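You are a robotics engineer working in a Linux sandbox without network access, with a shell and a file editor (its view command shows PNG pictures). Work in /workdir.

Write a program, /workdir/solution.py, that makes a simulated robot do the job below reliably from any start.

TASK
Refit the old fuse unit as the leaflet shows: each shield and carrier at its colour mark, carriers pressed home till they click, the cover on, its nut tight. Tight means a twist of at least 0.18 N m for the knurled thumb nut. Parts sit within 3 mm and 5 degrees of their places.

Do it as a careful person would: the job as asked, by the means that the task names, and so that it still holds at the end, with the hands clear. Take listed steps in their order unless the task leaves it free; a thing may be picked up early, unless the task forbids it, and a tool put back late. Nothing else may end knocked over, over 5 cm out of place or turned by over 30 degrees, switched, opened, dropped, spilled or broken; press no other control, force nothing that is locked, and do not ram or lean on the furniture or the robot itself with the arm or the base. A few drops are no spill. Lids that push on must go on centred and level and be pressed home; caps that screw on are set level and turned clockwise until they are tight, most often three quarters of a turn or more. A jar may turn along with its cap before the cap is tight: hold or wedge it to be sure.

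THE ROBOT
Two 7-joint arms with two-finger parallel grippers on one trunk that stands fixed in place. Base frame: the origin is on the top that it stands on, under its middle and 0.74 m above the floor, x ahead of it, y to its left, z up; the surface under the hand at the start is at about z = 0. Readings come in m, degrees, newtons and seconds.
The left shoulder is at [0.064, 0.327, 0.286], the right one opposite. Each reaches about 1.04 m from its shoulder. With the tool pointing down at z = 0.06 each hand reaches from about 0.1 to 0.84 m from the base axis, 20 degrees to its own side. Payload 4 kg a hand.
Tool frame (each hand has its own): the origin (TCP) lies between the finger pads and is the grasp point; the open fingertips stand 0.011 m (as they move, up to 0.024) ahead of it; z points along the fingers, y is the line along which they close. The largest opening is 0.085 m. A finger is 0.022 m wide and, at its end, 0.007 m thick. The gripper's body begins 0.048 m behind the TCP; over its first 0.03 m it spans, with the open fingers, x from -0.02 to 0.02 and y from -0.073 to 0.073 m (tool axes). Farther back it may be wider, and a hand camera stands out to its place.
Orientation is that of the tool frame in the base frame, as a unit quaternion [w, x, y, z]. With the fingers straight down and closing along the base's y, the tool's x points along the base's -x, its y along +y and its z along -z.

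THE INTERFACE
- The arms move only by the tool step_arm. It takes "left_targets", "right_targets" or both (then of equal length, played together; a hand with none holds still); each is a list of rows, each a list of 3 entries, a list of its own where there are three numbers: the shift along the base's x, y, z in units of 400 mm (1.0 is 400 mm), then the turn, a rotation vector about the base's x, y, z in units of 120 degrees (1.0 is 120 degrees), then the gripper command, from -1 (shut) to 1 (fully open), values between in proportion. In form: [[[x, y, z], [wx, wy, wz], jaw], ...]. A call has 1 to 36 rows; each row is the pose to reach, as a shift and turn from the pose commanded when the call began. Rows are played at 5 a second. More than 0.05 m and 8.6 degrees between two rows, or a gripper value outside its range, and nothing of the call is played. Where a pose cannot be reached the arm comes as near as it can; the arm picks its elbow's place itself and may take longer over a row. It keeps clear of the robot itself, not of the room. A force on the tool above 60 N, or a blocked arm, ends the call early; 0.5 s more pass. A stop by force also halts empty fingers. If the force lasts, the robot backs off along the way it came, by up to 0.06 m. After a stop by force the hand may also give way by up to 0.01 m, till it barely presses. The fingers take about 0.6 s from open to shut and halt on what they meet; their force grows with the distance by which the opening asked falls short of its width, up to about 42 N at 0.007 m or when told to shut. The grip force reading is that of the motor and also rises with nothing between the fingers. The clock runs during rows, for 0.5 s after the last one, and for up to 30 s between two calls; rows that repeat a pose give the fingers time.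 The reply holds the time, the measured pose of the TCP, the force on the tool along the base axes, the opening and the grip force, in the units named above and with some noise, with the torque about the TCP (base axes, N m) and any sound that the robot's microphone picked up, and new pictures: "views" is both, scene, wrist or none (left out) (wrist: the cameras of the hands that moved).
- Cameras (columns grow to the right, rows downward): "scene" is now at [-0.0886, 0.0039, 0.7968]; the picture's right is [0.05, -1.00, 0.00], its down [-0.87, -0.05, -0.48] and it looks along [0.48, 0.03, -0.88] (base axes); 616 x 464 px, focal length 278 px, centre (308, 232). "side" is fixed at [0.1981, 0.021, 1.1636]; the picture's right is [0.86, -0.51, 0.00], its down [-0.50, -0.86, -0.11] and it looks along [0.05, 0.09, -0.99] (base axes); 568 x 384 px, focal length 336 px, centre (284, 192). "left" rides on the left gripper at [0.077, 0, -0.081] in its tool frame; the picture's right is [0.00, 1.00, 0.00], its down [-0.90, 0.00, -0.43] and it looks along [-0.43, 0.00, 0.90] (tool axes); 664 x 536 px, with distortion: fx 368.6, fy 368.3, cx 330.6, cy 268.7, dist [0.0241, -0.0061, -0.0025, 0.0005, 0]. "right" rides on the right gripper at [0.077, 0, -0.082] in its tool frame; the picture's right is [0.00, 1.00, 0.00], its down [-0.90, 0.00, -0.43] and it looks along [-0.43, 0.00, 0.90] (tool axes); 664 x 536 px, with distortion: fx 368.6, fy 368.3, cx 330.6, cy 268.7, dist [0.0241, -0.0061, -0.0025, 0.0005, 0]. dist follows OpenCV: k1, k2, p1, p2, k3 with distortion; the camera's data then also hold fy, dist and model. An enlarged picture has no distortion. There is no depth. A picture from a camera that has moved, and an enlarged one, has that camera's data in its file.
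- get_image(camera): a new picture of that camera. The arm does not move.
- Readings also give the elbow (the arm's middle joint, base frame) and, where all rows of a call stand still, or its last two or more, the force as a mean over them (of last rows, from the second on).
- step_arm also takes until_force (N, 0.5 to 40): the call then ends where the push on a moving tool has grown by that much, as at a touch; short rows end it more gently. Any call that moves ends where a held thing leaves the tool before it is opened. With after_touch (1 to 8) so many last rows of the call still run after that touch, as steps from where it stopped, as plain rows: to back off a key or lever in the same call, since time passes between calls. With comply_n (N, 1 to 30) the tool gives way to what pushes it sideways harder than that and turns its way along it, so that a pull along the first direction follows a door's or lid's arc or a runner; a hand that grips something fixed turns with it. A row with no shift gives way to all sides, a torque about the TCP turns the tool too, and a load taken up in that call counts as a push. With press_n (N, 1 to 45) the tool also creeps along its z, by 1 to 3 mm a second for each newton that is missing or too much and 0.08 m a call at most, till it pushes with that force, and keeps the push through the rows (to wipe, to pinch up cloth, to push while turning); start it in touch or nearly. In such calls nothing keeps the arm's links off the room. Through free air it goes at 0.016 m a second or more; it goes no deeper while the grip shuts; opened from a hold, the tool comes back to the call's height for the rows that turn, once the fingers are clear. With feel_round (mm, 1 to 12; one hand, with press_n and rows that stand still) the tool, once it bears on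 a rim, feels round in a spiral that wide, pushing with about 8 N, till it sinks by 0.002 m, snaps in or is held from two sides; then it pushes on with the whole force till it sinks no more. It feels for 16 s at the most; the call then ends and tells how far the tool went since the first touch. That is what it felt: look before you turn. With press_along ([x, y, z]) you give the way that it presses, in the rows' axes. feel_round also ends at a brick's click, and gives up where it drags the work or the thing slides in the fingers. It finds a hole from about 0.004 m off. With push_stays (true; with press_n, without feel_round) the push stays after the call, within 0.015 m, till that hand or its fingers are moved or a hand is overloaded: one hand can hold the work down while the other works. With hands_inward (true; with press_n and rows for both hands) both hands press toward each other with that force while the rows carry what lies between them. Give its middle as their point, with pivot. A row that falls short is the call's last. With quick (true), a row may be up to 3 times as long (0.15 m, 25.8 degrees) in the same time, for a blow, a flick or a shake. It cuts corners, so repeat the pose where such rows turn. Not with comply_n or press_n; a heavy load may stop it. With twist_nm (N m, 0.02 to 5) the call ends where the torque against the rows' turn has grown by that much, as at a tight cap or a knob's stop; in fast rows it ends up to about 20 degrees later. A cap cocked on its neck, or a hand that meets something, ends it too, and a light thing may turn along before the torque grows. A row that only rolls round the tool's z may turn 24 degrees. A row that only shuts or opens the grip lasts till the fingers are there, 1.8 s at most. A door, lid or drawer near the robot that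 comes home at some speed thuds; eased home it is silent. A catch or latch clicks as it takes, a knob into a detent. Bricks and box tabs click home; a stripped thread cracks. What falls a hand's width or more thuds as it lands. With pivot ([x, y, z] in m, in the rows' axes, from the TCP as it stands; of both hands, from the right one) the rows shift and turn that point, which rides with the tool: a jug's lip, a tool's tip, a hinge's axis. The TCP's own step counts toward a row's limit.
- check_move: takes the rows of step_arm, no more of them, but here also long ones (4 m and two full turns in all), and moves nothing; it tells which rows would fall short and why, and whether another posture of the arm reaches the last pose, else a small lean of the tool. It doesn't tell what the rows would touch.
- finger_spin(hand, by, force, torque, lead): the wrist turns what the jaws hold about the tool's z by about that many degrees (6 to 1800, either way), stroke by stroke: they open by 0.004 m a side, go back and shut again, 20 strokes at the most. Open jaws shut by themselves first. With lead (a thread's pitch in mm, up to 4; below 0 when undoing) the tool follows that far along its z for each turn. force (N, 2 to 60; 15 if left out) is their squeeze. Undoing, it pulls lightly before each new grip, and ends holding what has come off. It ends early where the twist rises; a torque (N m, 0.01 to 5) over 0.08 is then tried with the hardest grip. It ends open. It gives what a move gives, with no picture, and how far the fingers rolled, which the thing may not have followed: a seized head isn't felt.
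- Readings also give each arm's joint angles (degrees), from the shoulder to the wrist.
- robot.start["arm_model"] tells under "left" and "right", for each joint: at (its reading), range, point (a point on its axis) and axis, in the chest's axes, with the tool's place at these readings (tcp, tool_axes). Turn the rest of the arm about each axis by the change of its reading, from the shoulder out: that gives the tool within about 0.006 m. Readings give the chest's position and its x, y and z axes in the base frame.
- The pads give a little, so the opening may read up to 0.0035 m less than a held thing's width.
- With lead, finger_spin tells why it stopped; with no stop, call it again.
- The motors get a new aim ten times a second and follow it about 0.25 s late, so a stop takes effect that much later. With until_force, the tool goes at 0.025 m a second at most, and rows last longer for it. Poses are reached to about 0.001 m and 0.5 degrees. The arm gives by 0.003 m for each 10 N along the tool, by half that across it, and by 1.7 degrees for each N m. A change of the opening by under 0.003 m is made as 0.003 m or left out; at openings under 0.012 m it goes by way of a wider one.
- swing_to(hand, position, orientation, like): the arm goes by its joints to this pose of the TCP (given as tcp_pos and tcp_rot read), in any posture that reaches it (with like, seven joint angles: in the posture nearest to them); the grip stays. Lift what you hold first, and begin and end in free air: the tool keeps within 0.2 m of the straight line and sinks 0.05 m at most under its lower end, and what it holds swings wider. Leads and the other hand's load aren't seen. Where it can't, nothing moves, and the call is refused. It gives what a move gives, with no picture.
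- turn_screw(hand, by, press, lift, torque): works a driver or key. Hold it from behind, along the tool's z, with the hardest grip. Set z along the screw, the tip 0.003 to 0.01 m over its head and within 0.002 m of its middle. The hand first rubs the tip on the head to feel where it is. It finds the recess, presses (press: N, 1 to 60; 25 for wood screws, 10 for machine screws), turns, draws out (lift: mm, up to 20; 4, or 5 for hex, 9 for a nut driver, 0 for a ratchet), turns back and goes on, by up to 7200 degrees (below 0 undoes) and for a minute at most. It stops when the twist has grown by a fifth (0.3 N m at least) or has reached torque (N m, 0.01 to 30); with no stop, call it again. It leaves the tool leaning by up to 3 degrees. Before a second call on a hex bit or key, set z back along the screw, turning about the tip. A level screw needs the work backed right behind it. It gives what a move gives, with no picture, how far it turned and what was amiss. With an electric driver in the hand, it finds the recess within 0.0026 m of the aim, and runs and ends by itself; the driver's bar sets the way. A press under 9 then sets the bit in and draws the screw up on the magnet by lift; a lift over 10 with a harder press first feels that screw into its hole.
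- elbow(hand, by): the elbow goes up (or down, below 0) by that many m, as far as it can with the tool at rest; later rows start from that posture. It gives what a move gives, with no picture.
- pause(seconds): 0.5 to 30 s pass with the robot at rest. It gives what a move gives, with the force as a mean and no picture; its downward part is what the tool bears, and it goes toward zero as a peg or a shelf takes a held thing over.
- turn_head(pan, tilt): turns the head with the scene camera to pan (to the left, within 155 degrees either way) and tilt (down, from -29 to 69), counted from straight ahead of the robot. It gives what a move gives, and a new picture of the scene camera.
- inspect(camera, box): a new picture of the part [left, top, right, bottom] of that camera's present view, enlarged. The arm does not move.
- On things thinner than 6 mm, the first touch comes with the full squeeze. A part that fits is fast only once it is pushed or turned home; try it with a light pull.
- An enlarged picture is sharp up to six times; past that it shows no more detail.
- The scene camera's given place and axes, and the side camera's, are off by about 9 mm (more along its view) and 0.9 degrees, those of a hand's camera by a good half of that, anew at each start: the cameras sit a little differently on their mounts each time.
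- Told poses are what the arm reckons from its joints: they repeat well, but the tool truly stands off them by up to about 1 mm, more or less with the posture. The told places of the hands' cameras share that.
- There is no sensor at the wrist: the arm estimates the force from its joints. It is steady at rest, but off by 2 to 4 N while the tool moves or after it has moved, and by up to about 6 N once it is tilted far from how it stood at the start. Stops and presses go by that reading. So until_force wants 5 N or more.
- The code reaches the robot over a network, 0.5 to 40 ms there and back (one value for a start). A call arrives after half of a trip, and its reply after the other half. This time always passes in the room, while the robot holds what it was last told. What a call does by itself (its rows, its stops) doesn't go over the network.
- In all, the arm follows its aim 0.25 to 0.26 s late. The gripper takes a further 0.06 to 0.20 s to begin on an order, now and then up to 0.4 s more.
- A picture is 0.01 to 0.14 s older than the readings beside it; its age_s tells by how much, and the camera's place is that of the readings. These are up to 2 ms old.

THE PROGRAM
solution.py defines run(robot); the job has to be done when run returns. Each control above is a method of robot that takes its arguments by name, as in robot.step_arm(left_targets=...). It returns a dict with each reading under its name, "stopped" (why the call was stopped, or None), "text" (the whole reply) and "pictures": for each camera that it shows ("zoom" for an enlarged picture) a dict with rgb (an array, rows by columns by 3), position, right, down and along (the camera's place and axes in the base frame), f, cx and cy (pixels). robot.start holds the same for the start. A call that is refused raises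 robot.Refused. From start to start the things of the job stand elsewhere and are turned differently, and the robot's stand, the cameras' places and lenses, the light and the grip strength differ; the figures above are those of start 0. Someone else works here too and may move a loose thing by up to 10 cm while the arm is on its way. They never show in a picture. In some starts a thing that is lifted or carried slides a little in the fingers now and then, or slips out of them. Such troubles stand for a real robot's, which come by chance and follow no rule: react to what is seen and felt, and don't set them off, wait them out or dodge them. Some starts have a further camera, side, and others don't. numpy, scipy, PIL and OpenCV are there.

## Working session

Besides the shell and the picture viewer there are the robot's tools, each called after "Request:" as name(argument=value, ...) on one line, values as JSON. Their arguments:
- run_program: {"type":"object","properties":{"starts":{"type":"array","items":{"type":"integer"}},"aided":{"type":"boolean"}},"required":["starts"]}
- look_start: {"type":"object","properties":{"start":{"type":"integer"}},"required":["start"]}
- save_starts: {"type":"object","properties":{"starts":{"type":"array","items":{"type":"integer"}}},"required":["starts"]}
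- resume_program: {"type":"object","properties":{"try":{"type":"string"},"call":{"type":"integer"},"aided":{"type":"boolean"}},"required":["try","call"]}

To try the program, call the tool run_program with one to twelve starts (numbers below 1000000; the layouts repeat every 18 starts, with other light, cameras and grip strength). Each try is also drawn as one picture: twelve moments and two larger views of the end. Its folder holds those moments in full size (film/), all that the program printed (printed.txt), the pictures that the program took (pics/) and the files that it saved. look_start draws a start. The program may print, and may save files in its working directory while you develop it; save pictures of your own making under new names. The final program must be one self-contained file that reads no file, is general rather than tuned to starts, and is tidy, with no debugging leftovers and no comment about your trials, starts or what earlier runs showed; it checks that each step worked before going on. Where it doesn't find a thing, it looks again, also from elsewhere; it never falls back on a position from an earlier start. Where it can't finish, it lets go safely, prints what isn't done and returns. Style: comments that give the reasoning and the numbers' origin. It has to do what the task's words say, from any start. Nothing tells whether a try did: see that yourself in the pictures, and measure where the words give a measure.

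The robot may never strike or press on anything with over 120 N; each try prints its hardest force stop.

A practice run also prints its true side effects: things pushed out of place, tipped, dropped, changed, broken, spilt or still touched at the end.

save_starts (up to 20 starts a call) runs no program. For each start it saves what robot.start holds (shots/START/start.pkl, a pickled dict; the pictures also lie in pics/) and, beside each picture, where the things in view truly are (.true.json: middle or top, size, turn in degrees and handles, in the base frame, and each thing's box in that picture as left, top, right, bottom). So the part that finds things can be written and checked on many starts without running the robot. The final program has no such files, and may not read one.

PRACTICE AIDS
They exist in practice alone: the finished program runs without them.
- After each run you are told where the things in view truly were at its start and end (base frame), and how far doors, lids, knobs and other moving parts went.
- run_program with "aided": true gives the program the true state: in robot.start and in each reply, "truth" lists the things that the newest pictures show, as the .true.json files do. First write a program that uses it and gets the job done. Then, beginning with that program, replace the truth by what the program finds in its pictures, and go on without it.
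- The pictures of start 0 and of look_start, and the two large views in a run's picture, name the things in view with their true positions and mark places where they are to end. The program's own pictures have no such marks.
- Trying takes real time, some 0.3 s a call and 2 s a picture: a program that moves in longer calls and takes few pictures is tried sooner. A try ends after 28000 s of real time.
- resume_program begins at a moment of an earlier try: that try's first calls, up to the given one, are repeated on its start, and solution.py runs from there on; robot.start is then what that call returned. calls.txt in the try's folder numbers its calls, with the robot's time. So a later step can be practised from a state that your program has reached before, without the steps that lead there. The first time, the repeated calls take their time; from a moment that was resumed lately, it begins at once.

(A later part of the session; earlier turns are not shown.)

```bash
cd /workdir && cat src/g_plan.py; cat snap.py dev.py res.py mkres.py t12.py t13.py lg.sh x1.py
```

```text
# ---------------------------------------------------------------------------- planning

RISE = 80 * MM       # the hand comes down to a part or a seat, and leaves it, over this height
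SPARES = (22 * MM, 14 * MM, 8 * MM)    # how much wider than a part the fingers open, the best first
HALF_TURN = yawed(math.pi)


@dataclass(eq=False)
class Grip:
    """A way to hold a part."""
    pose: np.ndarray     # of the part, in the tool frame
    width: float         # between the pads
    lean: float          # of the hand, as the part is taken
    by_ends: bool        # along its y, as it must be held to be fitted
    flaw: float          # 0 for a deep grip on its middle, about 1 for each way in which it is not


@dataclass(eq=False)
class Pick:
    """A way for an arm to get at a part."""
    arm: Arm
    grip: Grip
    opening: float       # of the fingers as they come down
    lift: np.ndarray     # from the grip's place to where the hand comes from and goes back to
    postures: np.ndarray  # that the arm may have there


@dataclass(eq=False)
class Move:
    """A part's way from where it lies to a seat or to a free spot."""
    pick: Pick
    start: np.ndarray    # the posture over the part
    goal: np.ndarray     # the part's pose when it is let go
    end: np.ndarray      # the posture over the goal
    cost: float
    final: bool = False  # the goal is its seat


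def turns_left(kind, pose):
    """How many quarter turns a part needs to stand upright."""
    up = pose[2, 2]
    return 0 if up > 0.7 or (kind.reversible and up < -0.7) else 2 if up < -0.7 else 1


def squared(pose):
    """The pose with the axis that is nearest to upright made truly so."""
    nearest = np.argmax(np.abs(pose[2, :3]))
    axis = pose[:3, nearest] * np.sign(pose[2, nearest])
    turn = Rotation.align_vectors(UP, axis)[0].as_rotvec()
    return nudged(pose, np.append(np.zeros(3), turn))


def grips_of(thing, solids, leans):
    """Ways to hold a part as it lies among solids: by two opposite upright faces, the hand leaning sideways."""
    kind = thing.kind
    vertical = np.argmax(np.abs(thing.pose[2, :3]))
    up = np.eye(3)[vertical] * np.sign(thing.pose[2, vertical])
    closings = [np.eye(3)[axis] for axis in range(3) if axis != vertical and kind.half[axis] < 38 * MM]
    if kind is NUT:
        # The nut is taken across any level diameter; on its rim it has only one.
        up = up if vertical == 2 else normed(thing.pose[2, :3] * [1, 1, 0])
        closings = [np.append(way, 0) for way in circle(12)[:6]] if vertical == 2 else [np.cross(up, UP)]
    floor = (kind.corners @ up).min()
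    for closing, lean, camera_side in itertools.product(closings, leans, (1, -1)):
        side, angle = np.cross(up, closing) * (1 if lean >= 0 else -1), abs(lean) * DEG
        width = 2 * (kind.half[0] if kind is NUT else np.abs(closing) @ kind.half)
        approach = side * math.sin(angle) - up * math.cos(angle)
        across = side * math.cos(angle) + up * math.sin(angle)
        # The pad's lowest corner stays 3.5 mm over the ground. As the hand leans, that corner
        # moves in under the part's middle, so that the pad keeps covering the face.
        depth = min(-floor - 3.5 * MM, kind.grip_depth + 8 * MM * math.sin(2 * angle))
        # Where that is tight, as between a carrier's blades, a grip higher up or off the middle may do.
        variants = list(itertools.product((0,) if kind is NUT else (0, 5 * MM, -5 * MM, -9 * MM), (False, True)))
        corners = [(offset - PAD_HALF_WIDTH * math.cos(2 * angle)) * side - (depth / 2 - 1 * MM if high else depth) * up
                   for offset, high in variants]
        tools = np.array([frame_of(corner + PAD_HALF_WIDTH * across - tip_reach(width) * approach,
                                   camera_side * across, approach) for corner in corners])
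        fingers = balls_at(hand_balls(width + SPARES[-1]), thing.pose @ tools)
        clear = gaps(fingers, solids + thing.solids()).min(0) > CLEAR
        for tool, (offset, high) in itertools.compress(zip(tools, variants), clear):
            yield Grip(inverse(tool), width, angle, kind is NUT or closing[1] == 1, abs(offset) / (5 * MM) + 0.65 * high)


class Planner:
    """Chooses the arm, the grip and the postures for a part's next move."""

    def __init__(self, bench):
        self.bench = bench
        self.failed = []     # arms, and tool poses in which they came to grief
        # An idle arm waits out at its own side, where it hides least from the head camera.
        self.parked = {}
        for arm in bench.arms:
            outward = np.sign(arm.chain.shoulder[1])
            postures = arm.chain.postures(frame_of((0.07, outward * 0.7, 0.34), (0, outward, 0), -UP))
            self.parked[arm] = postures[np.argmin(np.abs(postures).sum(1))]

    def other(self, arm):
        return next(each for each in self.bench.arms if each is not arm)

    def obstacles(self, arm, but=None):
        return self.bench.obstacles(arm, self.parked[self.other(arm)], but)

    def delay(self, arm, postures):
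        """The effort to bring an arm to postures, with that of parking the other arm first."""
        other = self.other(arm)
        return effort(arm.posture, postures) + effort(other.posture, self.parked[other])

    def shuns(self, arm, tool):
        return any(each is arm and np.less(apart(pose, tool), (8 * MM, 6 * DEG)).all() for each, pose in self.failed)

    def picks(self, thing, grip):
        """For each arm that can take a part in this grip, how; with the fingers as wide as there is room."""
        tool = thing.pose @ inverse(grip.pose)
        # Under an overhang, such as the mast's bracket, a part comes out slantwise from off the table.
        slant = -normed(tool[:3, 2] * [1, 1, 0]) * (grip.lean > 0 and thing.kind.lowest(thing.pose) < 2 * MM)
        lifts = [RISE * UP] + [RISE * (UP + 0.7 * slant)] * bool(slant.any())
        for arm in self.bench.arms:
            if self.shuns(arm, tool):
                continue
            solids = self.obstacles(arm, but=thing)
            for lift, spare in itertools.product(lifts, SPARES):
                opening = min(grip.width + spare, FULL_OPENING)
                postures = arm.reach(tool, lift, hand_balls(opening), solids + thing.solids())
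                way_out = np.array([frame(share * lift) @ tool for share in (0.4, 0.7, 1)])
                if len(postures) and gaps(balls_at(hand_balls(grip.width, thing.kind, grip), way_out), solids).min() > CLEAR:
                    yield Pick(arm, grip, opening, lift, postures)
                    break

    def grips(self, thing, leans=range(-70, 71, 10)):
        return grips_of(thing, self.bench.surroundings(but=thing), leans)

    def move_to(self, thing, pick, goal, final=False):
        """The cheapest move that lowers a part so taken to a goal and lets it go there, or None."""
        arm, grip = pick.arm, pick.grip
        solids = self.obstacles(arm, but=thing)
        if final:
            # The fingertips go right down to the unit's face, so the unit itself doesn't count.
            solids = [solid for solid in solids if solid.corners[:, 2].max() > FACE_HEIGHT + 10 * MM]
        else:
            # There is a choice of spots, so take one with room to spare.
            solids = [solid if solid is TABLE else solid.grown(15 * MM) for solid in solids]
        opened = hand_balls(min(grip.width + SPARES[-1], FULL_OPENING))
        tool = goal @ inverse(grip.pose)
        ends = arm.reach(tool, RISE * UP, opened, solids)
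        if not len(ends) or self.shuns(arm, tool):
            return None
        costs = self.delay(arm, pick.postures)[:, None] + effort(pick.postures[:, None], ends[None])
        start, end = np.unravel_index(np.argmin(costs), costs.shape)
        return Move(pick, pick.postures[start], goal, ends[end],
                    costs.min() - 60 * (pick.opening - grip.width), final)

    def passable(self, thing, move):
        arm, grip = move.pick.arm, move.pick.grip
        balls = hand_balls(grip.width, thing.kind, grip)
        return arm.route(move.start, move.end, balls, self.obstacles(arm, but=thing) + [CLUTTER]) is not None

    def direct(self, thing, seat):
        """The cheapest move straight to the seat, or None."""
        if turns_left(thing.kind, thing.pose):
            return None
        # A part fits either way round, and a reversible one either way up.
        seat = seat @ OVER if thing.pose[2, 2] < 0 else seat
        grips = sorted((grip for grip in self.grips(thing, (0,)) if grip.by_ends and grip.flaw <= 1),
                       key=lambda grip: grip.flaw)
        for _, alike in itertools.groupby(grips, lambda grip: grip.flaw):
            moves = [self.move_to(thing, pick, goal, True) for grip in alike
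                     for pick in self.picks(thing, grip) for goal in (seat, seat @ HALF_TURN)]
            for move in sorted(filter(None, moves), key=lambda move: move.cost):
                if self.passable(thing, move):
                    return move
        return None

    def stances(self, thing, grip):
        """How a part held so can be stood on the table: as it is, or a quarter turn about the closing line.

        Gives the hand's lean there, and the part's rotation.
        """
        tool = squared(thing.pose) @ inverse(grip.pose)
        for quarter in (0, -1, 1):
            turned = tool @ frame(turn=(0, quarter * math.pi / 2, 0))
            stance = thing.kind.resting(turned @ grip.pose, 0, 0, 0)
            lowest = (balls_at(hand_balls(grip.width), (stance @ inverse(grip.pose))[None])[0] @ [0, 0, 1, -1]).min()
            lean = math.acos(np.clip(-turned[2, 2], -1, 1))
            if lean < 71 * DEG and lowest > CLEAR:
                yield lean, stance

    def leads_on(self, thing, pose, seat):
        """Whether a part, in this pose, could go straight to its seat, or else be turned toward upright."""
        present, thing.pose = thing.pose, pose
        left = turns_left(thing.kind, pose)
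        try:
            if not left:
                return self.direct(thing, seat) is not None
            return any(turns_left(thing.kind, stance) < left and any(self.picks(thing, grip))
                       for grip in self.grips(thing, (-50, -40, 40, 50)) for _, stance in self.stances(thing, grip))
        finally:
            thing.pose = present

    def set_aside(self, thing, pick, stance, seat, fussy=True):
        """A move that stands a part, so turned, on a free spot; if fussy, one from which it can go on."""
        arm = pick.arm
        spots, room = self.bench.free_spots(np.linalg.norm(thing.kind.half[:2]) + 25 * MM)

        def awkward(points, each):
            """How far places lie outside the ring, 0.28 to 0.62 m from its foot, that suits an arm."""
            span = np.linalg.norm((points - each.chain.shoulder)[..., :2], axis=-1)
            return np.maximum(np.abs(span - 0.45) - 0.17, 0)

        taker = min((arm, self.other(arm)), key=lambda each: max(awkward(seat[:3, 3], each), 0.05))
        # Best is a spot on the way, with room round it, that suits both arms and is well before the mast.
        costs = (np.linalg.norm(spots - thing.place, axis=1) + np.linalg.norm(spots - seat[:3, 3], axis=1) / 2
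                 + 5 * np.maximum(0.11 - room, 0) + 4 * awkward(spots, arm) + 10 * awkward(spots, taker)
                 + 5 * np.maximum(0.16 - spots[:, 0], 0))
        blocked = 0
        for _ in range(min(8, len(spots))):
            spot = spots[np.argmin(costs)]
            # If this spot won't do, nor will its neighbours.
            costs[np.linalg.norm(spots - spot, axis=1) < 0.07] += 10
            moves = [self.move_to(thing, pick, thing.kind.resting(yawed(yaw * DEG) @ stance, *spot[:2], 0))
                     for yaw in range(0, 360, 30)]
            for move in sorted(filter(None, moves), key=lambda move: move.cost)[:4]:
                if not fussy or self.leads_on(thing, move.goal, seat):
                    if self.passable(thing, move):
                        return move
                    blocked += 1
                    if blocked > 1:    # then the trouble lies at the start
                        return None
        return None

    def staging(self, thing, seat):
        """A move to a free spot that leaves the part as nearly upright as can be."""
        options = []
        for grip in self.grips(thing):
            # The less the hand leans the better, and with its camera up, where it sees the part well.
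            camera_low = (thing.pose @ inverse(grip.pose))[2, 0] < -0.1
            drawbacks = grip.flaw + 0.5 * (not grip.by_ends) + 0.3 * camera_low
            options += [(turns_left(thing.kind, stance), max(grip.lean, lean) + drawbacks, grip, stance)
                        for lean, stance in self.stances(thing, grip)]
        failures = [0, 0, 0]
        for left, _, grip, stance in sorted(options, key=lambda option: option[:2]):
            if left <= turns_left(thing.kind, thing.pose) and failures[left] < 6:
                for pick in sorted(self.picks(thing, grip), key=lambda pick: self.delay(pick.arm, pick.postures).min()):
                    move = self.set_aside(thing, pick, stance, seat)
                    if move:
                        return move
                    failures[left] += 1
        return None

    def next_move(self, thing, seat):
        move = self.direct(thing, seat) or self.staging(thing, seat)
        if move is None:
            # Rather try again what has failed than give up.
            self.failed.clear()
            raise Setback(f"no way to take the {thing}")
        return move

    def way_down(self, arm, seat):
        """A move that stands a hand's load on any free spot, or None."""
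        # However the hand is turned just now, the stances are those that it has with its fingers down.
        grip = arm.grip
        thing = replace(arm.load, pose=frame_of(arm.pose[:3, 3], (1, 0, 0), -UP) @ grip.pose)
        pick = Pick(arm, grip, grip.width, RISE * UP, arm.posture[None])
        for _, stance in sorted(self.stances(thing, grip), key=lambda way: (turns_left(thing.kind, way[1]), way[0])):
            move = self.set_aside(thing, pick, stance, seat, fussy=False)
            if move:
                return move
        return None

    def spinning_postures(self, arm, place):
        """Postures over a place with the tool upright, the elbow up and the last joint near its middle."""
        solids = [solid for solid in self.obstacles(arm) if solid.corners[:, 2].max() > place[2]]
        postures = np.vstack([arm.reach(frame_of(place, (*way, 0), -UP), RISE * UP, hand_balls(FULL_OPENING), solids)
                              for way in circle(12)])
        elbows = arm.chain.forward(postures)[1][:, 3, 2]
        # Turning the tool clockwise lowers the last joint's angle by about two thirds as much.
        return postures[np.argsort(np.abs(postures[:, 6] - 40 * DEG) - 10 * elbows)]
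< truncated lines 279-360 >
...orrection),'=== advance',colour,kind.name); return old(j,kind,colour)
@_wrap(Planner,'next_move')
def _(old,p,thing,seat,*a,**k):
    t0=_tm.process_time()
    try: m=old(p,thing,seat,*a,**k)
    except Setback: print(_save('noplan',p.bench,thing=_thing_d(thing),seat=seat),'NO PLAN',_short(thing),f'{_tm.process_time()-t0:.0f}s'); raise
    k=m.pick; print('   plan',_short(thing),k.arm.side,'FINAL' if m.final else f'stage {m.goal[:3,3]*1e3}',f'lean {k.grip.lean/DEG:.0f} w{k.grip.width*1e3:.0f} o{k.opening*1e3:.0f} flaw{k.grip.flaw:.1f} {_tm.process_time()-t0:.1f}s'); return m
_fit=fit_thing
def fit_thing(*a,**k):
    r=_fit(*a,**k); _S['fits']=_S.get('fits',[])[-150:]+[r]; return r
@_wrap(Job,'measure_load')
def _(old,j,arm,view):
    tag=_save('load',j.bench,view); g=arm.grip.pose.copy(); _S['fits']=[]; r=old(j,arm,view)
    print(tag,'  load',arm.load,'shift',(arm.grip.pose[:3,3]-g[:3,3])*1e3,rotation_vector(arm.grip.pose@inverse(g))/DEG,'share',round(max(f[1] for f in _S['fits']),2),len(_S['fits']),'w',arm.opening); return r
@_wrap(Bench,'measure_unit')
def _(old,b,view):
    P=old(b,view); print('   unit',_d6(inverse(b.unit)@P)); return P
@_wrap(Job,'aim')
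def _(old,j,arm,goal):
    P=old(j,arm,goal)
    if arm.load.kind is CARRIER: print('   aim',_d6(inverse(j.bench.unit)@P@inverse(goal)@j.bench.unit@frame((inverse(j.bench.unit)@goal)[:3,3]*[1,0,0])),'share',round(_S['fits'][-1][1],2))
    return P
@_wrap(Job,'lower')
def _(old,j,arm,goal,*a):
    g=old(j,arm,goal,*a); print('   lower gap',round(g*1e3,1),'off',_d6(inverse(goal)@arm.pose@arm.grip.pose),'F',_F(arm),'t',_S['t']); return g
@_wrap(Job,'let_go')
def _(old,j,arm):
    print('   let go',arm.side,(inverse(j.bench.unit)@arm.pose@arm.grip.pose)[:3,3]*1e3); return old(j,arm)
@_wrap(Job,'check')
def _(old,j,arm,thing,seat):
    look=arm.look
    def l(): v=look(); _S['tag']=_save('check',j.bench,v,thing=_thing_d(thing),seat=seat); return v
    arm.look=l
    try: old(j,arm,thing,seat)
    finally: del arm.look; P,s=_S['fits'][-1]; print(_S['tag'],'  check',_d6(inverse(seat)@P),round(s,2))
@_wrap(Job,'press')
def _(old,j,arm,kind,seat):
    h=old(j,arm,kind,seat); print('   PRESS',kind.name,round(h*1e3,1)); return h
@_wrap(Arm,'call')
def _(old,arm,control,**k):
    z=arm.pose[2,3]
    old(arm,control,**k)
    if k.get('press_n',0)>14 or 'feel_round' in k or 'by' in k or _S.get('verbose'): print('   call',{a:b for a,b in k.items() if 'targets' not in a and a not in('press_along','hand')},f'z {z*1e3:.1f}->',arm.pose[:3,3]*1e3,_F(arm),np.degrees(arm.posture).round(),[l[:80] for l in arm.reply['text'].split('\n') if not l.startswith(('left_','right_','time_s','chest','head','left joints','right joints','truth','stopped','heard'))])
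_run=run
def run(robot):
    import traceback
    t0=_tm.time()
    try: _run(_Robot(robot))
    except Exception: _print(traceback.format_exc()[-900:])
    _print('real',round(_tm.time()-t0),'cpu',round(_tm.process_time()),'sim',_S['t'])
@_wrap(Arm,'swing')
def _(old,arm,goal):
    q=arm.posture
    try: old(arm,goal)
    except Setback as e:
        P=arm.chain.forward(np.linspace(q,goal,9))[0][:,:3,3]*1e3
        print('   SWING FAILED',arm.side,np.degrees(q).round(),np.degrees(goal).round(),P[0].round(),P[-1].round(),P[:,2].round(),e); raise

import base64 as _b64, zlib as _zl
_D,_ST,_COL,_HEAD=_pk.loads(_zl.decompress(_b64.b64decode("eJztW3dcE8nbD12wd0U9UTwPPcEgHZXJiWfsnRNFxBBWkhBISBFQVDhFRWOPBX1RFBX1znI/LIBlOHsBCycoojQ5OVQ6KAiSd3Y3gVA2Bj/vH/d7P+4nnzA7z/OdeerMM8smTH+300804rJYJbeQ6UlYvnKZEctnOSuAjcllBt5YAJsjx0n60gCuRC7rEyD1F4ZYebEFIszKX8qXcFkiEStELuvkJcLYggCxRCRlS+S7EJbgRKMF+JAsu+TTaBFyVx1v+Qb5XLnFNJ1p+tP018s5xjIDH0mIEMNBussc5ZEbSbqeTGecfObMmVMV6CK+ptEkcu9I1zDH7iNmhCzgw95DaoWVilIQJ/YbVHK2D0g+nXNqz/M0MH9YDgv1Q7g28OM6xPfCb+adivV0kBSns9CkezzY495tasVmOtAvEpu7S/vAZRVv3yvQOKd4ldanfz0GaBqvMiBHYsiM+BhrGR+TyDkdOB1xzTidm+vVG0n6w6KSQ0Vo5C1Rf043ficCfxwourqlrhccUVozfQojB0w3qQCn3opg+cTKgZmIb6vr/QFOE4RAn/6m3DoxHtLnxD69d68/uLA99Nf7Pwmh73AYXIr4vvvevBNNPwxqJamhhMMN8BXLPeUWFjJDMYeL8X3kMj0R5qNRdior6xrED3J7SW3leTmxNvZ1f1Ja+ZUxv+jI+uNaWZljiARms/gsEYoOTo/m8cHp0zo6XDs0wtcjLs4ozmjXDiteJNf2HgvIro0jJHILjrnMwFeEYQFfZYFPnYKGjH1GbQHneaf6CZ+fpLTAuQ3prOhILS1AaGA71tci9IdSdaU2Dd82oP+UlkoFcbgS7KuUKtjP2XUxm1qpNw+tD0o97lAqJbM73BdEtEcpwwVrJxkxStSV2rhLvI8ZzVAqZcEEHx8ZmiEYE1RvsF1KND6LepA9Hyv7MojGp6PuOEkiJ21gGILx+YKgrzKCQ15H++A0aiMsHXFr7OYRhyGVEebS/QwwWXuM4PP55bE602aezbyXNKDQoYVn9b350q9zrJngc1xlJrVOYTk/7iy2S6R0rFW2/WXDje3RKY417NJd42Y6DW/oauqytqVOKAVDvkqnfkF//pb5lFqnc/PuJ97zDKfUSWdxjI3O5vbotLrgxhDn39+p62TGOrBkdqBKJ2YybVFsDB6QsOFHfTxE1+MBKTNio+2Pi4nknEmaNB104MWTP2eWwuKgjznLVt6He1PNDi73cAEXC/UNbwQ8AzNCO1xir7wPzgyN/h+cb8i7G7vXHpwMvS89Dl7gGA1fDVwftbfcFXRnjx4+tmIi/MTItcI1nR6+2Xfu8HPt0DTg+Pib040z1TX1WAyMnkz5meyKZDI6x8BkhIogMi6M4/Y1Luw17sSANRpSLeaWqfStBXWqCR8F7GeZt0ex/gaykqEPmrkw0Mtyl8WVn9TDMowz7GvUyfGapbdYw67oGjwTW6JhV7QfJ5CFmbVHHT/nyH2TPrxRVyff4urdQ7MmNFfH8WvUeebb02iChi2u9uL8nG6Z1Fvc4LrYu5+HtEedKuP4A9mbitTVCZ+4+V3CwBbqaMwiKnX+rNYPuaphc8vwffkoWsPm1jktMvbh4PaoU3p2SK+Vts2C7dbhKNuSHROaNrcPIZF4GqHGSBczotGw43oY3mDonjePIRsp0/Ghic1NphcgRTU4TeOSuXfdi6TOSOQktwLrnWbbYORSeMtx5HCoZxEenh2YDgqKLh/7zWwbOLDDYkonxJe+q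tcSufc8IJ1i8TFpdjb8+HrTfouH5iBv59Ul9/jzIHi+KawB8dme3ho0pXBtO0wQcwi/mm0D0QmLhq1e46pcSJQeDfwaj1Y/8dyRq2kHyBc/nb6UegdgYpF/nB3aHo8uy128auCpAnV1jlwtExRcafIorKs6isPQXuDlRjgSNkykE66Fnz58jGl0pCFHwPfB94RbmnTvaDEyPIH9EFyIPh10o3cpfBN0N/VVzXyw23DqqutnUsHLvc/sbvZGyXbq0+lTiO/tz7QxHjvc4GRecMeKVY/g95yUvsfLZ4GS+ODfnFYvBIkJiuX1SPcM36PiYZm/tkP385n9jq3d+VZdd5NJTrmPiqc2dyX7a1zZcC9qyycNBcrS7uHV4+2pC5Qlx+dLx7RrrTkwV+ww0qPZWpPb88zTKyHqa43MgC1Y/kUfUSn1veT94oMazqKzo+w6+mg4i1Z35m2Pt2qPUuskNp8evyxUV+pxw9AjjBhGk1KYzEDC8ua3UUjOGG8cQZywpNbqJ/DQtk7gE8YbaxZLi0uhuloSdBQtLjXa4Baksm+wb7BvsG+wb7BvsG+wb7D/FhjxXF7fmyWiqsR43XVotP/DQgso6lsSVJJ91KDQGmqFvhJWrQHmRQn7XEsNy9YAK24blox35SgUNaAVLNlIiQhvBauhKfUqG9wSVk/TI0kNtFawMhpQwrq2nk1PJV9rIalnU9R3pRRSUa5Qu/5lYd8EM6KG5W6ghDWozNwWTGXmNmD6XwWr1zBbMo3eZIGWMKMmC7SCCalgNRpgYZpgXSlhubQyKpgilxqmyKWGkR1twLapOlrD6jXAFNQwpeHrlQ7614byfw0Mtg0jN4a2Ycl4o6tmWCk1rF4DbHAbsG4kbAM1rJxKSCNFPaCCrVF0pYbdoNRtTQ2lSYwaBlPDNlDDyqktOW4NJUxvW1uwGqJFb8tv5Ihtw3KJlmObs5GwHOrZAHWU6LUZJRpgDY1MrWHJjWO3gpVRw+pprWBkocUS+ROvPxAvsggFYs3/SKVttjo2uTwUprt3ibynKIWrenJW249fAB7HL6xOfJEGVP1he7cULa0MBXtH1Q2f03MBOLhkxINud04BJT9U9sOin4Ie1SH+6+vjFtwfc1PL10uQmBJpW/XhNKMIQk7HyEPYjAXmb8F50+u55k7pYES+renaT+fgqqeSabl6NAZ5HwNu05f4DX9bBMbWPD4a8dvfyvEFQiyAG+ArZ6omlnVmif0wHy8VYRpNZsIWiEQYW8IVaH5RIvXw2PuFilKw13RL3zNnFwGj1Vu3mK8TwYmmhqc8DFbAcM6k3fYXF8HleZP7fkZ88Je9O7EF9tB8aN77X0Rc+P3A+U9ka0XgctXujnVp9gAwbMRvER+3J70qlSPRzmIG/gJpgObXcWZ1kxx7HzsJyOxL3Ypz38Onv64KKNiRBYW1XYsunY0HN2Z9EuEPXznHnvt/imCC9TNf+e6wN22cH3bNfyg/Pwr4WlsCHMc1qs5F44BhWbWreVfOa/c6jj5fwPKRz8T/+80V4u9W8cxQra9J7MvDr04qRgHkUmHiENfdDdRHJendChUC2riNwhtr3QGwue1xN30+6NF32KByJP5j8z9yOnXxh7R+ecnHZ40AP/xgfSIiXAgT3128BvT84V2Ll0/y0Hg010Uuy1/JtTRvENdHwlE+WN7ML6w7Wf4f8sEy0ghjBagFkpF3iBcW4CPGmXvIdL3VnijzeiBd23htR0dHOdQyPiuoaSipzAALlohYyExSbSxFS9i3Zr7FAnD/u6TCz7iGMfHGo68nu5ywSx0788kf4EPUkfXVeH8SwQdPEPy+8MlQ3INvVPeAtjWawI1a+c/Bj4h/A5G56VpZivdDm0KqsvZhSp5LSP8amLyCtezEnOvK7DwJ7gzsUW+/pRZUsy7pBe4Lhd26nDq0if8BXJQyXnsbREJiaCs0dKNxeKPR3TQaj/4Fo8zr5PIID4vUmLTlYzwYMNFjz6ywLH+Q1N99wpMTC+Hejf1/SIj4Cax29T54APFdnBfxnaHuOvj+7uZbIz3mwr6Xxxz857E/3F83Ml1Xbx3otKv/5y2I7zWz6+ijF7haRT3P4QtCRnetncg06AHjUuut8rLfw449dZ1D9mdBiTI103YXvMBTs9jBqKr87ih426u0n+1JG0A7VZ42w5sBk04uyxxU4QD32Gfp4bjEsOjeaBzg87GAdThDu9TkueDByQPoW5tg67QifXH251LoHL1u4uBXBdcq5neoXemxF9LOCRuOr628Bq9s9ZMs+sdl43WrbrjouaNf/GdCzUxI2/j8zfbZzvDIiYh3iB/Y+ltI/VD/ri76/q/QeP8oboqjPLdrF2xMXEgiJz+hJUiy6wSZk7xpzSJlOrrjzcO/5qv3S3luhK5ST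CrTX87FgtCyZMBm8fli+YxBujIdiZzJ2BwZha79MgOJSIryf6bMiC3gC6QiYkPlTOIM47A5jpxAjhsm0+dgLM3vFCqwnwfh7zn2GDR4kuFQb8jrkr/x/LggUHpy0/zqunB4wsL+1Ahzb3DrjCLzE+JzWCav7inoC8NcDq8rGusHVnywO7NyXBCsGhDV4XWiKbh8zsMlG/GFPTJPOJ26WiuT4QuJzEgsEQiFGLEOS9ASI3f/S5dGk3D9MS+xsxndim7Cx5ZJvCRsoRfaiJ3NPOhWNo72NqMQaYytkwP+18bGwdqziU0kkBBsdJyGvqyVLSUL/hGI2FgzniayRCAKlFIR8Y1CiIm8iBWYkM7RzqaJpBq4UWqegBsgMWMF+PIxXHRLWwcr21FmNjZWjqPMLJ2c8D9Odlb2RBdSyYluhRSyHmNvpdIH43sLgghhxtDtcUns6PZO+F97GydPExHXl9PcNLY2dES2pFtZ29MJG9nY2zZjpDYOyUNtHeUYFOYhqW3bp4nWZCBrZW9LC9kTFnDAbWJpa4PfODhZOeFGwadydLAag9qI4KiasslC1o7W1oTuNnZ0R8JGjo5jPE3YHEwsMUMG4uLVk5rkdLo1EUWOdg4qLlYwIYUHYRVLgmcMqeAoAkfcNppsVAtDenqa4HlnJmQFjDKTcPm4pQmB7Zys7DzlMkMyqtX2507qsY2nMRM8TzQ/8j9B+5ng0YcfeYXpvkyQvqtjbnZaJKbGjbxIcKsGamqAshY9mKxzs7CnwDWxd1RLgy8y92idFnImuJDhuH7h1GpZ1xaZoaZ591b5QcyVzIy3wS8mg/FmGX4xk90rlT0LlD0MxnFl45ffU9CVymR4rSd6MJla1pDmvL/EDoQW72CCXFykqnImKBCdM7t54DiyS7P0Idmzdr3a++FHPya8ue7Cy9ugFxM8WxSxYderfc3Y22X+Ls0T64sm7aSeaF/k7tlG4ql5oFvL3EO0xChyH+nROgNJH5imKM1qTXIyk3/OJBuMebXKhoVSEoabiplFklAAqSUmadU7VpP/iRtUyIQZ4vBnWVUbmeCNwRWd2IDRyDrN07O5vsDUPv/dQFdLJkjDB3hzADm4KVFxXmJ4lc3hSCV7o3kIsqq3tW80+xBD0jXPZ0I6xkCVxjOSlU7oIOSy8SOimPiBhoGYjQVgRLNDo16t92K9CK3eo4907ad7xaBHL3ARPtyYlp3bcS14fWff5T3bi5SnAcLabY/Pu4r/78K1X9TIfrufGicD550P1kyGpY0lGHkK8hEEUcinwu97tWtDxKJ3MPPhx3mvj12GZuySRRNcciEpAIsvQIdUjQOkoGlXDcoFiVsMy/pMPgfiQu6McN75jhxAZxkqbgSviSyX6bKD0Z2YQa4SuuwQdOevXDMMWL7E8gmu1WYNffz3UpmeyNe77Spnmt6GVu/QUJx4Il3pDcV5DcX5ipI81QdvNxTnKsryFWWvFaUECTXKCxSlrxtK8ojiRWV5LfysMkMXy/9El8ZlgGt03CM3YeCAzrmW219q70hL14Hv8huPwWWANcaNPhLV3to6cqwQj6H3gBxnJAytODfbb38W0NqRKoBqYuWA5JkoA69oGUHG5PJCelJyUnWHe1L4QOnlZfhdkD6RSEhwrrgtxQ0a57UYf8Dt0G+n9wEjFD6z64Phyl5nmHkrfGD9SeLQAZpFtIG/wAfjo/1WxPLhslCjMXDgteV3zzu5815QHSjwuOHlEXPSjzx4gH9SHsSmpsQ8uIe+Yx+mHH2YGot6UlLQ7dGHD4+mph5JSUEf1CajQh/fgdoTFC4h7uhQ/BfwTS/k/fjhEZg7JTps+PUX2gfFnaQElFaToCooVM7VNijyVuDGfA+U4yiTsx1BoQKoolM54P/LoKh6Nqvq+ezqzNmoUZExG30qM2ZXZcypSJ+D36bPrkyfU5kxF33wnvQ5yqAQc3202hFUJr398sK60Mfx8LBv/FvxBSlIOKtXKLOo0D4o1jtm3PK3PQd+Idac9i/5Cd9FvJuTUAJvbbMOshxyFppwhvKDVzzRfsm3K3X8mSl6ArD++e59L+0A3t3cnc7fLVEPilV+6mt+YLL6ms9pueb/Gekw7XZcmXZeyqtRZFd+zqlsyK38nF+tyKnCP9nldbkVDdmVDa/K67JKanPKPr8s+ZRZ/OFFSS3hJanMmCXy9yLjBH/s0EeXePwg02VJlMXpH+8ivkuYiyrQ189MxguPouK0Yttii+obqDj9Zw5OQ6TDzDO9VuSh4vS0MBZxqRWnBiJUZWGqsiUZy1WWUMoGUY4ke4Upe5UNjJqXoapYGN5mX+JN9mQoe5UNCl4kpRAvCBuLqzMJpGIg/Tu8NZgJk/lDOcZPd5PF1e+/d7AeXhSCyAvjH4euu9ii9kpGi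dXNeyYqrPEN+6dIJrjNHrzJWDebJN+fKus9fZ8Xqs5xthl/MUEGOvv4zf6DJD+9wltdm2WOBl8RjCY1QdU4jZO1+fdArMVRqR5vBSNy7wvit/EcJflSmK3/rQw18t2kO90ejPBCSuqzgrmNBWRj5dfYgGVqSsDCLbNyxvosYoK/T9YV8jdPbKHj8z5lhlsSLjPBC7rbGFboQCZ4G0W/1rl4BEn+O5moYpkgx35F1+17rjBh3kZMfnZWF5Kcn017cqnvQiYsQpXxhvpEJogkq26SXPT89G+H3A408QGG94y08pP1JFl501Tkwqbi1VDMR6sOoWUkeWEyPXR8aXnOVFnnFDkEJjOWCAR8L/USGzaW2KoJoboYjb2NJbZKni9KKeX9rXzIF4iyjTx+EPlzBh0/5PjfXuj4gWdb7DN0/Ki3qL6+bTE6fvQiSQy3+zjFBB0/avBsC8R4YnKcf3GK8UKbRGzML9h2fp3hnp5w414pIku3Dtkz92qL2IONJ6sFceuvDw9ngns4f0kKSb5jve2WfrgAkVf9wq8aPIQJMq8TCxZJzhhIZC8TpuzuNxLFLCKjAB7wYg5JztrpPOJOSBw6DG/dFJjNPY2C5tVo00PXglqSVWfllBk6zjtjDZCGEU0ats4uoJ5d4CqcvObBTmcmKL07zTOFXd5cQ/iXDXn8B4drYrZb5nZmwpJwAVoFZCQ5f2yq3Ql3tP4UCdIGVxRsQ2tKvG9MrTGfJBcpx4T5r6/8tSgCnTxP5PfHfvzrhhJdFPz0c+VFhEZrF1KiedzCSXhiJ91hwqktjpBIw62khqrM4m1Xhq/aIwRSTiY4Ty5uGG9nk1UaM6rxjKuajbSKactDK5iqnlEqyVS96hkllXrip1DyB8jkr8uVP1pV/dRa+XvPxh/oYlRPirU6n/4rniVL5Fb/C6vWMyE=")))
def _resume(robot):
    r=_Robot(robot); r.start=_ST; j=Job(r); bench_o(j.bench,_D['bench']); j.colours,j.head_correction=_COL,_HEAD
    rep=r.pause(seconds=0.5)
    for a in j.arms: a.read(rep)
    return j
def _body(j): j.work(); j.park(j.arms); print("The end",j.undone() and len(j.undone()))
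def run(robot):
    import traceback
    try: _body(_resume(robot))
    except Exception: _print(traceback.format_exc()[-900:])
# mkres.py run start snap  -> res.py : restores the Job from a snapshot when resuming (dev only)
import sys,glob,pickle,base64,zlib
run=f'/workdir/runs/{int(sys.argv[1]):03d}_start{sys.argv[2]}'; i=int(sys.argv[3])
d=pickle.load(open(glob.glob(f'{run}/s{i:03d}_*.pkl')[0],'rb')); d['view']=None; d['truth']=None
adv=[f for f in sorted(glob.glob(f'{run}/s*_advance.pkl'))][0]; a=pickle.load(open(adv,'rb'))
st=pickle.load(open(f'{run}/start.pkl','rb')); st.pop('truth',None)
blob=base64.b64encode(zlib.compress(pickle.dumps((d,st,a['colours'],a['head'])))).decode()
open('/workdir/res.py','w').write(f'''
import base64 as _b64, zlib as _zl
_D,_ST,_COL,_HEAD=_pk.loads(_zl.decompress(_b64.b64decode("{blob}")))
def _resume(robot):
    r=_Robot(robot); r.start=_ST; j=Job(r); bench_o(j.bench,_D['bench']); j.colours,j.head_correction=_COL,_HEAD
    rep=r.pause(seconds=0.5)
    for a in j.arms: a.read(rep)
    return j
def _body(j): j.work(); j.park(j.arms); print("The end",j.undone() and len(j.undone()))
def run(robot):
    import traceback
    try: _body(_resume(robot))
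    except Exception: _print(traceback.format_exc()[-900:])
''')
print('resume at call',d['calls'],'t',d['t'])
from sv import *
# t12.py run:start:snap ... -> pictures with what study finds now
ims=[]
for a in sys.argv[1:]:
    r,s,i=a.split(':'); sc,v,d=snap(rundir(r,s),i)
    f=sc.bench.study(v,**d.get('k',{})) if d['tag'] in('study','glance') else []
    print(a,d['tag'],' '.join(map(short,f))); ims.append(cv2.resize(show(sc,v,f),(664,536)))
sheet(ims,3,sc=0.9)
from sv import *
import prog
# t13.py run:start:snap : prints the guesses of explain_blob
G=explain_blob.__globals__
bp,ft=G['best_pose'],G['fit_thing']
def ft2(view,kind,pose,*a,**k):
    r=ft(view,kind,pose,*a,**k)
    if kind not in (HOLDER,COVER): print('    fit',short(Thing(kind,'',r[0],r[1])),'score',[round(s) for s,p in L if p is pose])
    return r
L=[]
def bp2(*a):
    r=bp(*a); L.append(r); return r
G['best_pose'],G['fit_thing']=bp2,ft2
ims=[]
for a in sys.argv[1:]:
    r,s,i=a.split(':'); sc,v,d=snap(rundir(r,s),i); c=sc.bench.cleaned(v)
    f=sc.bench.study(v); print(a,' '.join(map(short,f))); ims+=[show(sc,v,f),cls(c)]
sheet(ims,4 if len(ims)>2 else 2,sc=0.7 if len(ims)>2 else 1)
#!/bin/bash
# lg.sh run start pattern before after : log excerpt
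grep -v "study [0-9.]*s *$" runs/$(printf %03d $1)_start$2/log.txt | grep -v "glance lf" | grep -B${4:-6} -A${5:-3} -E "$3" | cut -c1-${W:-190}
def _try(arm,q,like=True,tag=''):
    P=arm.chain.forward(q)[0][0]; x,y,z,w=Rotation.from_matrix(P[:3,:3]).as_quat().tolist()
    k=dict(hand=arm.side,position=P[:3,3].tolist(),orientation=[w,x,y,z])
    if like: k['like']=np.degrees(q).tolist()
    t=_S['t']; q0=np.degrees(arm.posture).round()
    try: arm.read(arm.robot.swing_to(**k)); _print(tag,'OK',q0,'->',np.degrees(arm.posture).round(),P[:3,3]*1e3,round(_S['t']-t,1)); return True
    except arm.robot.Refused as e: _print(tag,'REFUSED',q0,np.degrees(q).round(),P[:3,3]*1e3); return False
def _body(j):
    arm=j.arms[1]; q0=arm.posture.copy(); _print(np.degrees(q0))
    g=np.radians([9,31,0,126,113,26,33.])
    if _try(arm,g,tag='goal'): _try(arm,q0)
    if _try(arm,g,False,tag='nolike'): _try(arm,q0)
    for s in (0.95,0.9,0.8,0.7,0.6,0.5,0.3):
        if _try(arm,q0+(g-q0)*s,tag=f's{s}'):
            if _try(arm,g,tag='rest'): _print('reached')
            break
    if not _try(arm,q0): _try(arm,(q0+g)/2); _try(arm,q0)
    for d in ([0,0,0,-4,0,0,0],[0,0,0,0,0,15,0],[0,0,0,0,0,-20,0],[0,0,0,0,0,0,60],[0,0,0,0,0,0,-60],[0,-5,0,0,0,0,0],[-10,0,0,0,0,0,0]):
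        if _try(arm,g+np.radians(d),tag=str(d)):
            if not _try(arm,q0): _try(arm,(q0+g)/2); _try(arm,q0)
```

```bash
cd /workdir && grep -v "study [0-9.]*s *$" runs/022_start17/log.txt | grep -v "glance lf" | grep -v "call {'by': 120" | cut -c1-230 | head -110; grep "call {'by': 120" runs/022_start17/log.txt | cut -c1-330 | sed -n '1,3p;17,22p;30,34p'
```

```text
[s1 c1 t881] === advance  nut
   plan .nuF(335,-474,10|0.99) right FINAL lean 0 w26 o48 flaw0.0 0.5s
[s3 c7 t893] study 0.1s .nuF(334,-474,10|0.91)
   plan .nuF(334,-474,10|0.91) right FINAL lean 0 w26 o48 flaw0.0 0.5s
[s5 c17 t909]   load nut shift [-0.1 -0.4 -0.2] [-0.   1.3  0. ] share 0.94 3 w 0.0257
   unit [ 0.8  0.2 -0.7] [-0.  -0.  -0.4]
   stopped: in row 5 (right hand): the force on the tool changed by as much as was asked step_arm c 23
   lower gap 7.9 off [1.2 0.3 7.9] [-0.1 -0.3 -0.1] F [-1.5  2.5  7.7] t 919.2
   stopped: in row 6 (right hand): it sank and bears again, or is held from two sides step_arm c 25
   call {'press_n': 8, 'feel_round': 3} z 119.5-> [294.5  74.3 119.2] [ 0.2  1.3 -1.6] [59. 34. -2. 98.  1. 49. -2.] ['the right tool went since the first touch: [-0.0002, -0.0002, -0.0002]']
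[s6 c28 t930]   load nut shift [0.6 0.  0.5] [-0.   0.4 -0. ] share 0.98 3 w 0.024
   unit [ 1.   0.7 -0.6] [ 0.  -0.  -0.3]
   stopped: in row 5 (right hand): the force on the tool changed by as much as was asked step_arm c 34
   lower gap 7.8 off [1.6 0.8 7.8] [-0.1 -0.2  0. ] F [-2.6  0.5  6.9] t 939.9
   stopped: in row 6 (right hand): it sank and bears again, or is held from two sides step_arm c 36
   call {'press_n': 8, 'feel_round': 3} z 120.0-> [294.   74.  119.8] [0.7 0.  0.1] [58. 34. -2. 97.  2. 49. -3.] ['the right tool went since the first touch: [-0.0003, -0.0003, -0.0002]']
[s7 c39 t950]   load nut shift [0.6 0.  0.4] [-0.   0.1 -0. ] share 0.98 3 w 0.024
   unit [ 0.8  0.2 -0.6] [ 0.1 -0.1 -0.4]
   stopped: in row 5 (right hand): the force on the tool changed by as much as was asked step_arm c 45
   lower gap 7.6 off [0.8 0.7 7.6] [-0.4 -0.2  0.2] F [-0.8 -2.3  8.3] t 960.1
   stopped: in row 6 (right hand): it sank and bears again, or is held from two sides step_arm c 47
   call {'press_n': 8, 'feel_round': 3} z 120.3-> [293.5  72.9 120. ] [-0.8 -0.5 -1. ] [57. 34. -4. 98.  2. 50. -3.] ['the right tool went since the first touch: [0.0, -0.0003, -0.0002]']
Trying again: the nut does not go in
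[s9 c52 t972]   load nut shift [1.  0.  1.2] [-0.   0.6  0. ] share 1.0 3 w 0.024
   lower gap 1.3 off [ 0.7 -0.4  1.3] [ 0.3 -0.5  0.5] F [ 0.1 -2.   7.6] t 982.0
   let go right [  14.3 -154.1  -31. ]
[s10 c61 t985] === advance  nut
   plan .nuF(140,61,11|0.91) right FINAL lean 0 w26 o48 flaw0.0 0.6s
[s12 c65 t989] study 0.1s .nuF(140,59,10|0.93)
   plan .nuF(140,59,10|0.93) right FINAL lean 0 w26 o48 flaw0.0 0.6s
   heard thud swing_to c 74
   stopped: (right hand): the held thing left the tool swing_to c 74
   SWING FAILED right [ 79.  28.   0. 112.  -0.  40. -50.] [  60.   28.    0.   92.   -0.   60. -120.] [140.  60. 107.] [294.  74. 193.] [107. 116. 126. 136. 147. 158. 169. 181. 193.] the nut left the fingers
Trying again: the nut left the fingers
peek [221.9  78.9   0. ]
[s14 c76 t1005] study 0.2s .hoF(233,-250,9|0.21) .nuF(208,188,10|0.61)
[s16 c80 t1014] study 0.2s .nuF(205,188,10|0.85)
[s17 c81 t1014] study 0.2s .nuF(205,188,10|0.86)
[s18 c82 t1014] study 0.2s .hoF(233,-251,9|0.71) .nuF(205,188,10|0.86)
[s19 c83 t1014] study 0.2s .hoF(233,-251,9|0.70) .nuF(205,188,10|0.87)
[s20 c84 t1014] study 0.1s .hoF(234,-248,9|0.88)
[s21 c85 t1014] study 0.1s .hoF(234,-249,8|0.91)
[s22 c85 t1014] === advance  nut
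   plan .nuF(205,188,10|0.87) right FINAL lean 0 w26 o48 flaw0.0 0.1s
[s24 c91 t1026] study 0.2s .nuF(205,189,10|0.76)
   plan .nuF(205,189,10|0.76) right FINAL lean 0 w26 o48 flaw0.0 0.1s
[s26 c101 t1042]   load nut shift [ 0.7 -0.5  1.3] [ 0.   3.4 -0. ] share 0.66 3 w 0.0251
Trying again: the nut has slid in the fingers
[s28 c104 t1044]   load nut shift [-0.7  0.   0.9] [ 0.  0. -0.] share 0.71 3 w 0.0251
   lower gap -2.8 off [ 0.3  1.4 -2.8] [ 0.7  0.  -0.1] F [ 1.3 -0.4  7.6] t 1053.7
   let go right [ -25.5 -153.2  -35.1]
[s32 c119 t1066] study 0.2s .hoF(233,-251,8|0.71) .nuF(141,100,10|0.99)
[s33 c120 t1066] study 0.2s .hoF(233,-251,8|0.70) .nuF(141,99,10|0.98)
[s34 c121 t1066] study 0.1s .hoF(234,-249,8|0.90)
[s35 c122 t1066] study 0.1s .hoF(234,-249,8|0.90)
[s36 c122 t1066] === advance  nut
   plan .nuF(141,99,10|0.98) right FINAL lean 0 w26 o48 flaw0.0 0.9s
[s38 c127 t1077] study 0.2s .nuF(143,101,10|0.68)
   plan .nuF(143,101,10|0.68) right FINAL lean 0 w26 o48 flaw0.0 0.8s
[s40 c137 t1092]   load nut shift [ 0.6 -0.6  1.4] [ 0.   3.3 -0. ] share 0.64 3 w 0.0259
Trying again: the nut has slid in the fingers
[s42 c140 t1094]   load nut shift [-0.7  0.1  1.1] [-0.  -0.7 -0. ] share 0.62 3 w 0.0259
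   lower gap -2.9 off [ 0.3 -0.3 -2.9] [-0.1 -0.2  0. ] F [-0.6 -2.   7.1] t 1103.5
   let go right [ -24.6 -154.7  -35.1]
[s46 c155 t1115] study 0.3s .hoF(234,-251,8|0.71) .nuF(138,98,10|0.98)
[s47 c156 t1115] study 0.3s .hoF(234,-251,8|0.70) .nuF(138,98,10|0.97)
[s48 c157 t1115] study 0.1s .hoF(234,-249,7|0.90)
[s49 c158 t1115] study 0.1s .hoF(234,-249,7|0.87)
[s50 c158 t1115] === advance  nut
   plan .nuF(138,98,10|0.97) right FINAL lean 0 w26 o48 flaw0.0 0.9s
[s52 c163 t1126] study 0.2s .nuF(138,99,10|0.83)
   plan .nuF(138,99,10|0.83) right FINAL lean 0 w26 o48 flaw0.0 0.9s
[s54 c173 t1141]   load nut shift [ 0.7 -0.2  1.5] [0.  2.3 0. ] share 0.63 3 w 0.0259
   unit [ 1.1  0.1 -0.8] [-0.   0.  -0.4]
   stopped: in row 5 (right hand): the force on the tool changed by as much as was asked step_arm c 179
   lower gap 7.0 off [ 0.1 -0.1  7. ] [-0.1  0.4 -0. ] F [-0.6 -2.8  8.1] t 1151.3
   let go right [ 0.3  1.6 55.5]
[s55 c184 t1157]   check [ 1.2 -0.8  1.4] [-0.1 -0.  -0.4] 0.44
Trying again: the nut does not come tight
[s59 c258 t1568] study 0.6s .hoF(234,-251,7|0.71) .nuF(317,78,52|0.51)
[s60 c259 t1568] study 0.6s .hoF(234,-251,7|0.70) .nuF(317,78,52|0.57)
[s61 c260 t1568] study 0.1s .hoF(234,-249,7|0.88)
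[s62 c261 t1568] study 0.1s .hoF(234,-249,7|0.86)
[s63 c261 t1568] === advance  nut
   plan .nuF(296,74,98|0.83) left FINAL lean 0 w26 o48 flaw0.0 1.0s
[s65 c266 t1580]   check [-1.3 -1.1  1.8] [-0.   0.1 -0.4] 0.42
Trying again: the nut does not come tight
The end 1
   call {'by': 120, 'lead': 0.8, 'torque': 0.25} z 113.0-> [294.4  74.8 113.1] [ 0.7 -0.1  0. ] [ 74.  35.  21.  99. -16.  49. -75.] ['fingers rolled: 120.0', 'strokes: 2']
   call {'by': 120, 'lead': 0.8, 'torque': 0.25} z 112.9-> [294.9  73.9 112.5] [ 1.1 -1.  -0.7] [ 70.  34.  15.  99. -11.  48. -79.] ['fingers rolled: 120.0', 'strokes: 2']
   call {'by': 120, 'lead': 0.8, 'torque': 0.25} z 113.1-> [294.4  74.7 113.1] [ 1.   0.  -0.9] [ 68.  34.  12.  99.  -9.  48. -82.] ['fingers rolled: 120.0', 'strokes: 2']
   call {'by': 120, 'lead': 0.8, 'torque': 0.25} z 113.0-> [294.7  74.4 113.1] [ 0.6  0.6 -2.3] [ 65.  34.   9.  99.  -7.  48. -83.] ['fingers rolled: 120.0', 'strokes: 2']
   call {'by': 120, 'lead': 0.8, 'torque': 0.25} z 112.9-> [295.2  73.4 112.6] [ 0.1  0.8 -0.6] [ 66.  34.   9.  99.  -7.  47. -83.] ['fingers rolled: 120.0', 'strokes: 2']
   call {'by': 120, 'lead': 0.8, 'torque': 0.25} z 113.0-> [295.   74.1 113. ] [ 1.2 -0.6 -0.6] [ 66.  34.   9.  99.  -7.  48. -84.] ['fingers rolled: 120.0', 'strokes: 2']
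   call {'by': 120, 'lead': 0.8, 'torque': 0.25} z 112.8-> [295.   74.6 112.8] [ 1.   1.2 -0.8] [ 66.  34.   9.  99.  -7.  47. -83.] ['fingers rolled: 120.0', 'strokes: 2']
   call {'by': 120, 'lead': 0.8, 'torque': 0.25} z 112.9-> [294.   74.6 112.5] [ 0.5  0.5 -1.5] [ 66.  34.   9.  99.  -7.  48. -84.] ['fingers rolled: 120.0', 'strokes: 2']
   call {'by': 120, 'lead': 0.8, 'torque': 0.25} z 113.2-> [294.8  74.6 113.2] [ 1.1 -0.2 -2.4] [ 66.  34.   9.  99.  -7.  48. -84.] ['fingers rolled: 120.0', 'strokes: 2']
   call {'by': 120, 'lead': 0.8, 'torque': 0.2} z 113.0-> [294.7  74.2 112.8] [ 0.5  0.2 -1. ] [ 66.  34.   9.  99.  -7.  48. -83.] ['fingers rolled: 120.0', 'strokes: 2']
   call {'by': 120, 'lead': 0.8, 'torque': 0.2} z 113.0-> [295.   74.1 113.2] [ 0.   0.1 -1.4] [ 66.  34.   9.  99.  -7.  48. -84.] ['fingers rolled: 120.0', 'strokes: 2']
   call {'by': 120, 'lead': 0.8, 'torque': 0.2} z 112.8-> [294.2  74.7 112.6] [ 0.4  1.1 -1.5] [ 66.  34.   9.  99.  -7.  48. -83.] ['fingers rolled: 120.0', 'strokes: 2']
   call {'by': 120, 'lead': 0.8, 'torque': 0.25} z 112.8-> [294.4  74.8 112.3] [ 0.9 -1.4 -0.7] [ 14.  30. -46. 121.  33.  42. 130.] ['fingers rolled: 120.0', 'strokes: 2']
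   call {'by': 120, 'lead': 0.8, 'torque': 0.25} z 113.3-> [294.4  75.  113.4] [-1.5  0.4 -1. ] [  9.  33. -54. 120.  38.  46. 124.] ['fingers rolled: 120.0', 'strokes: 2']
```

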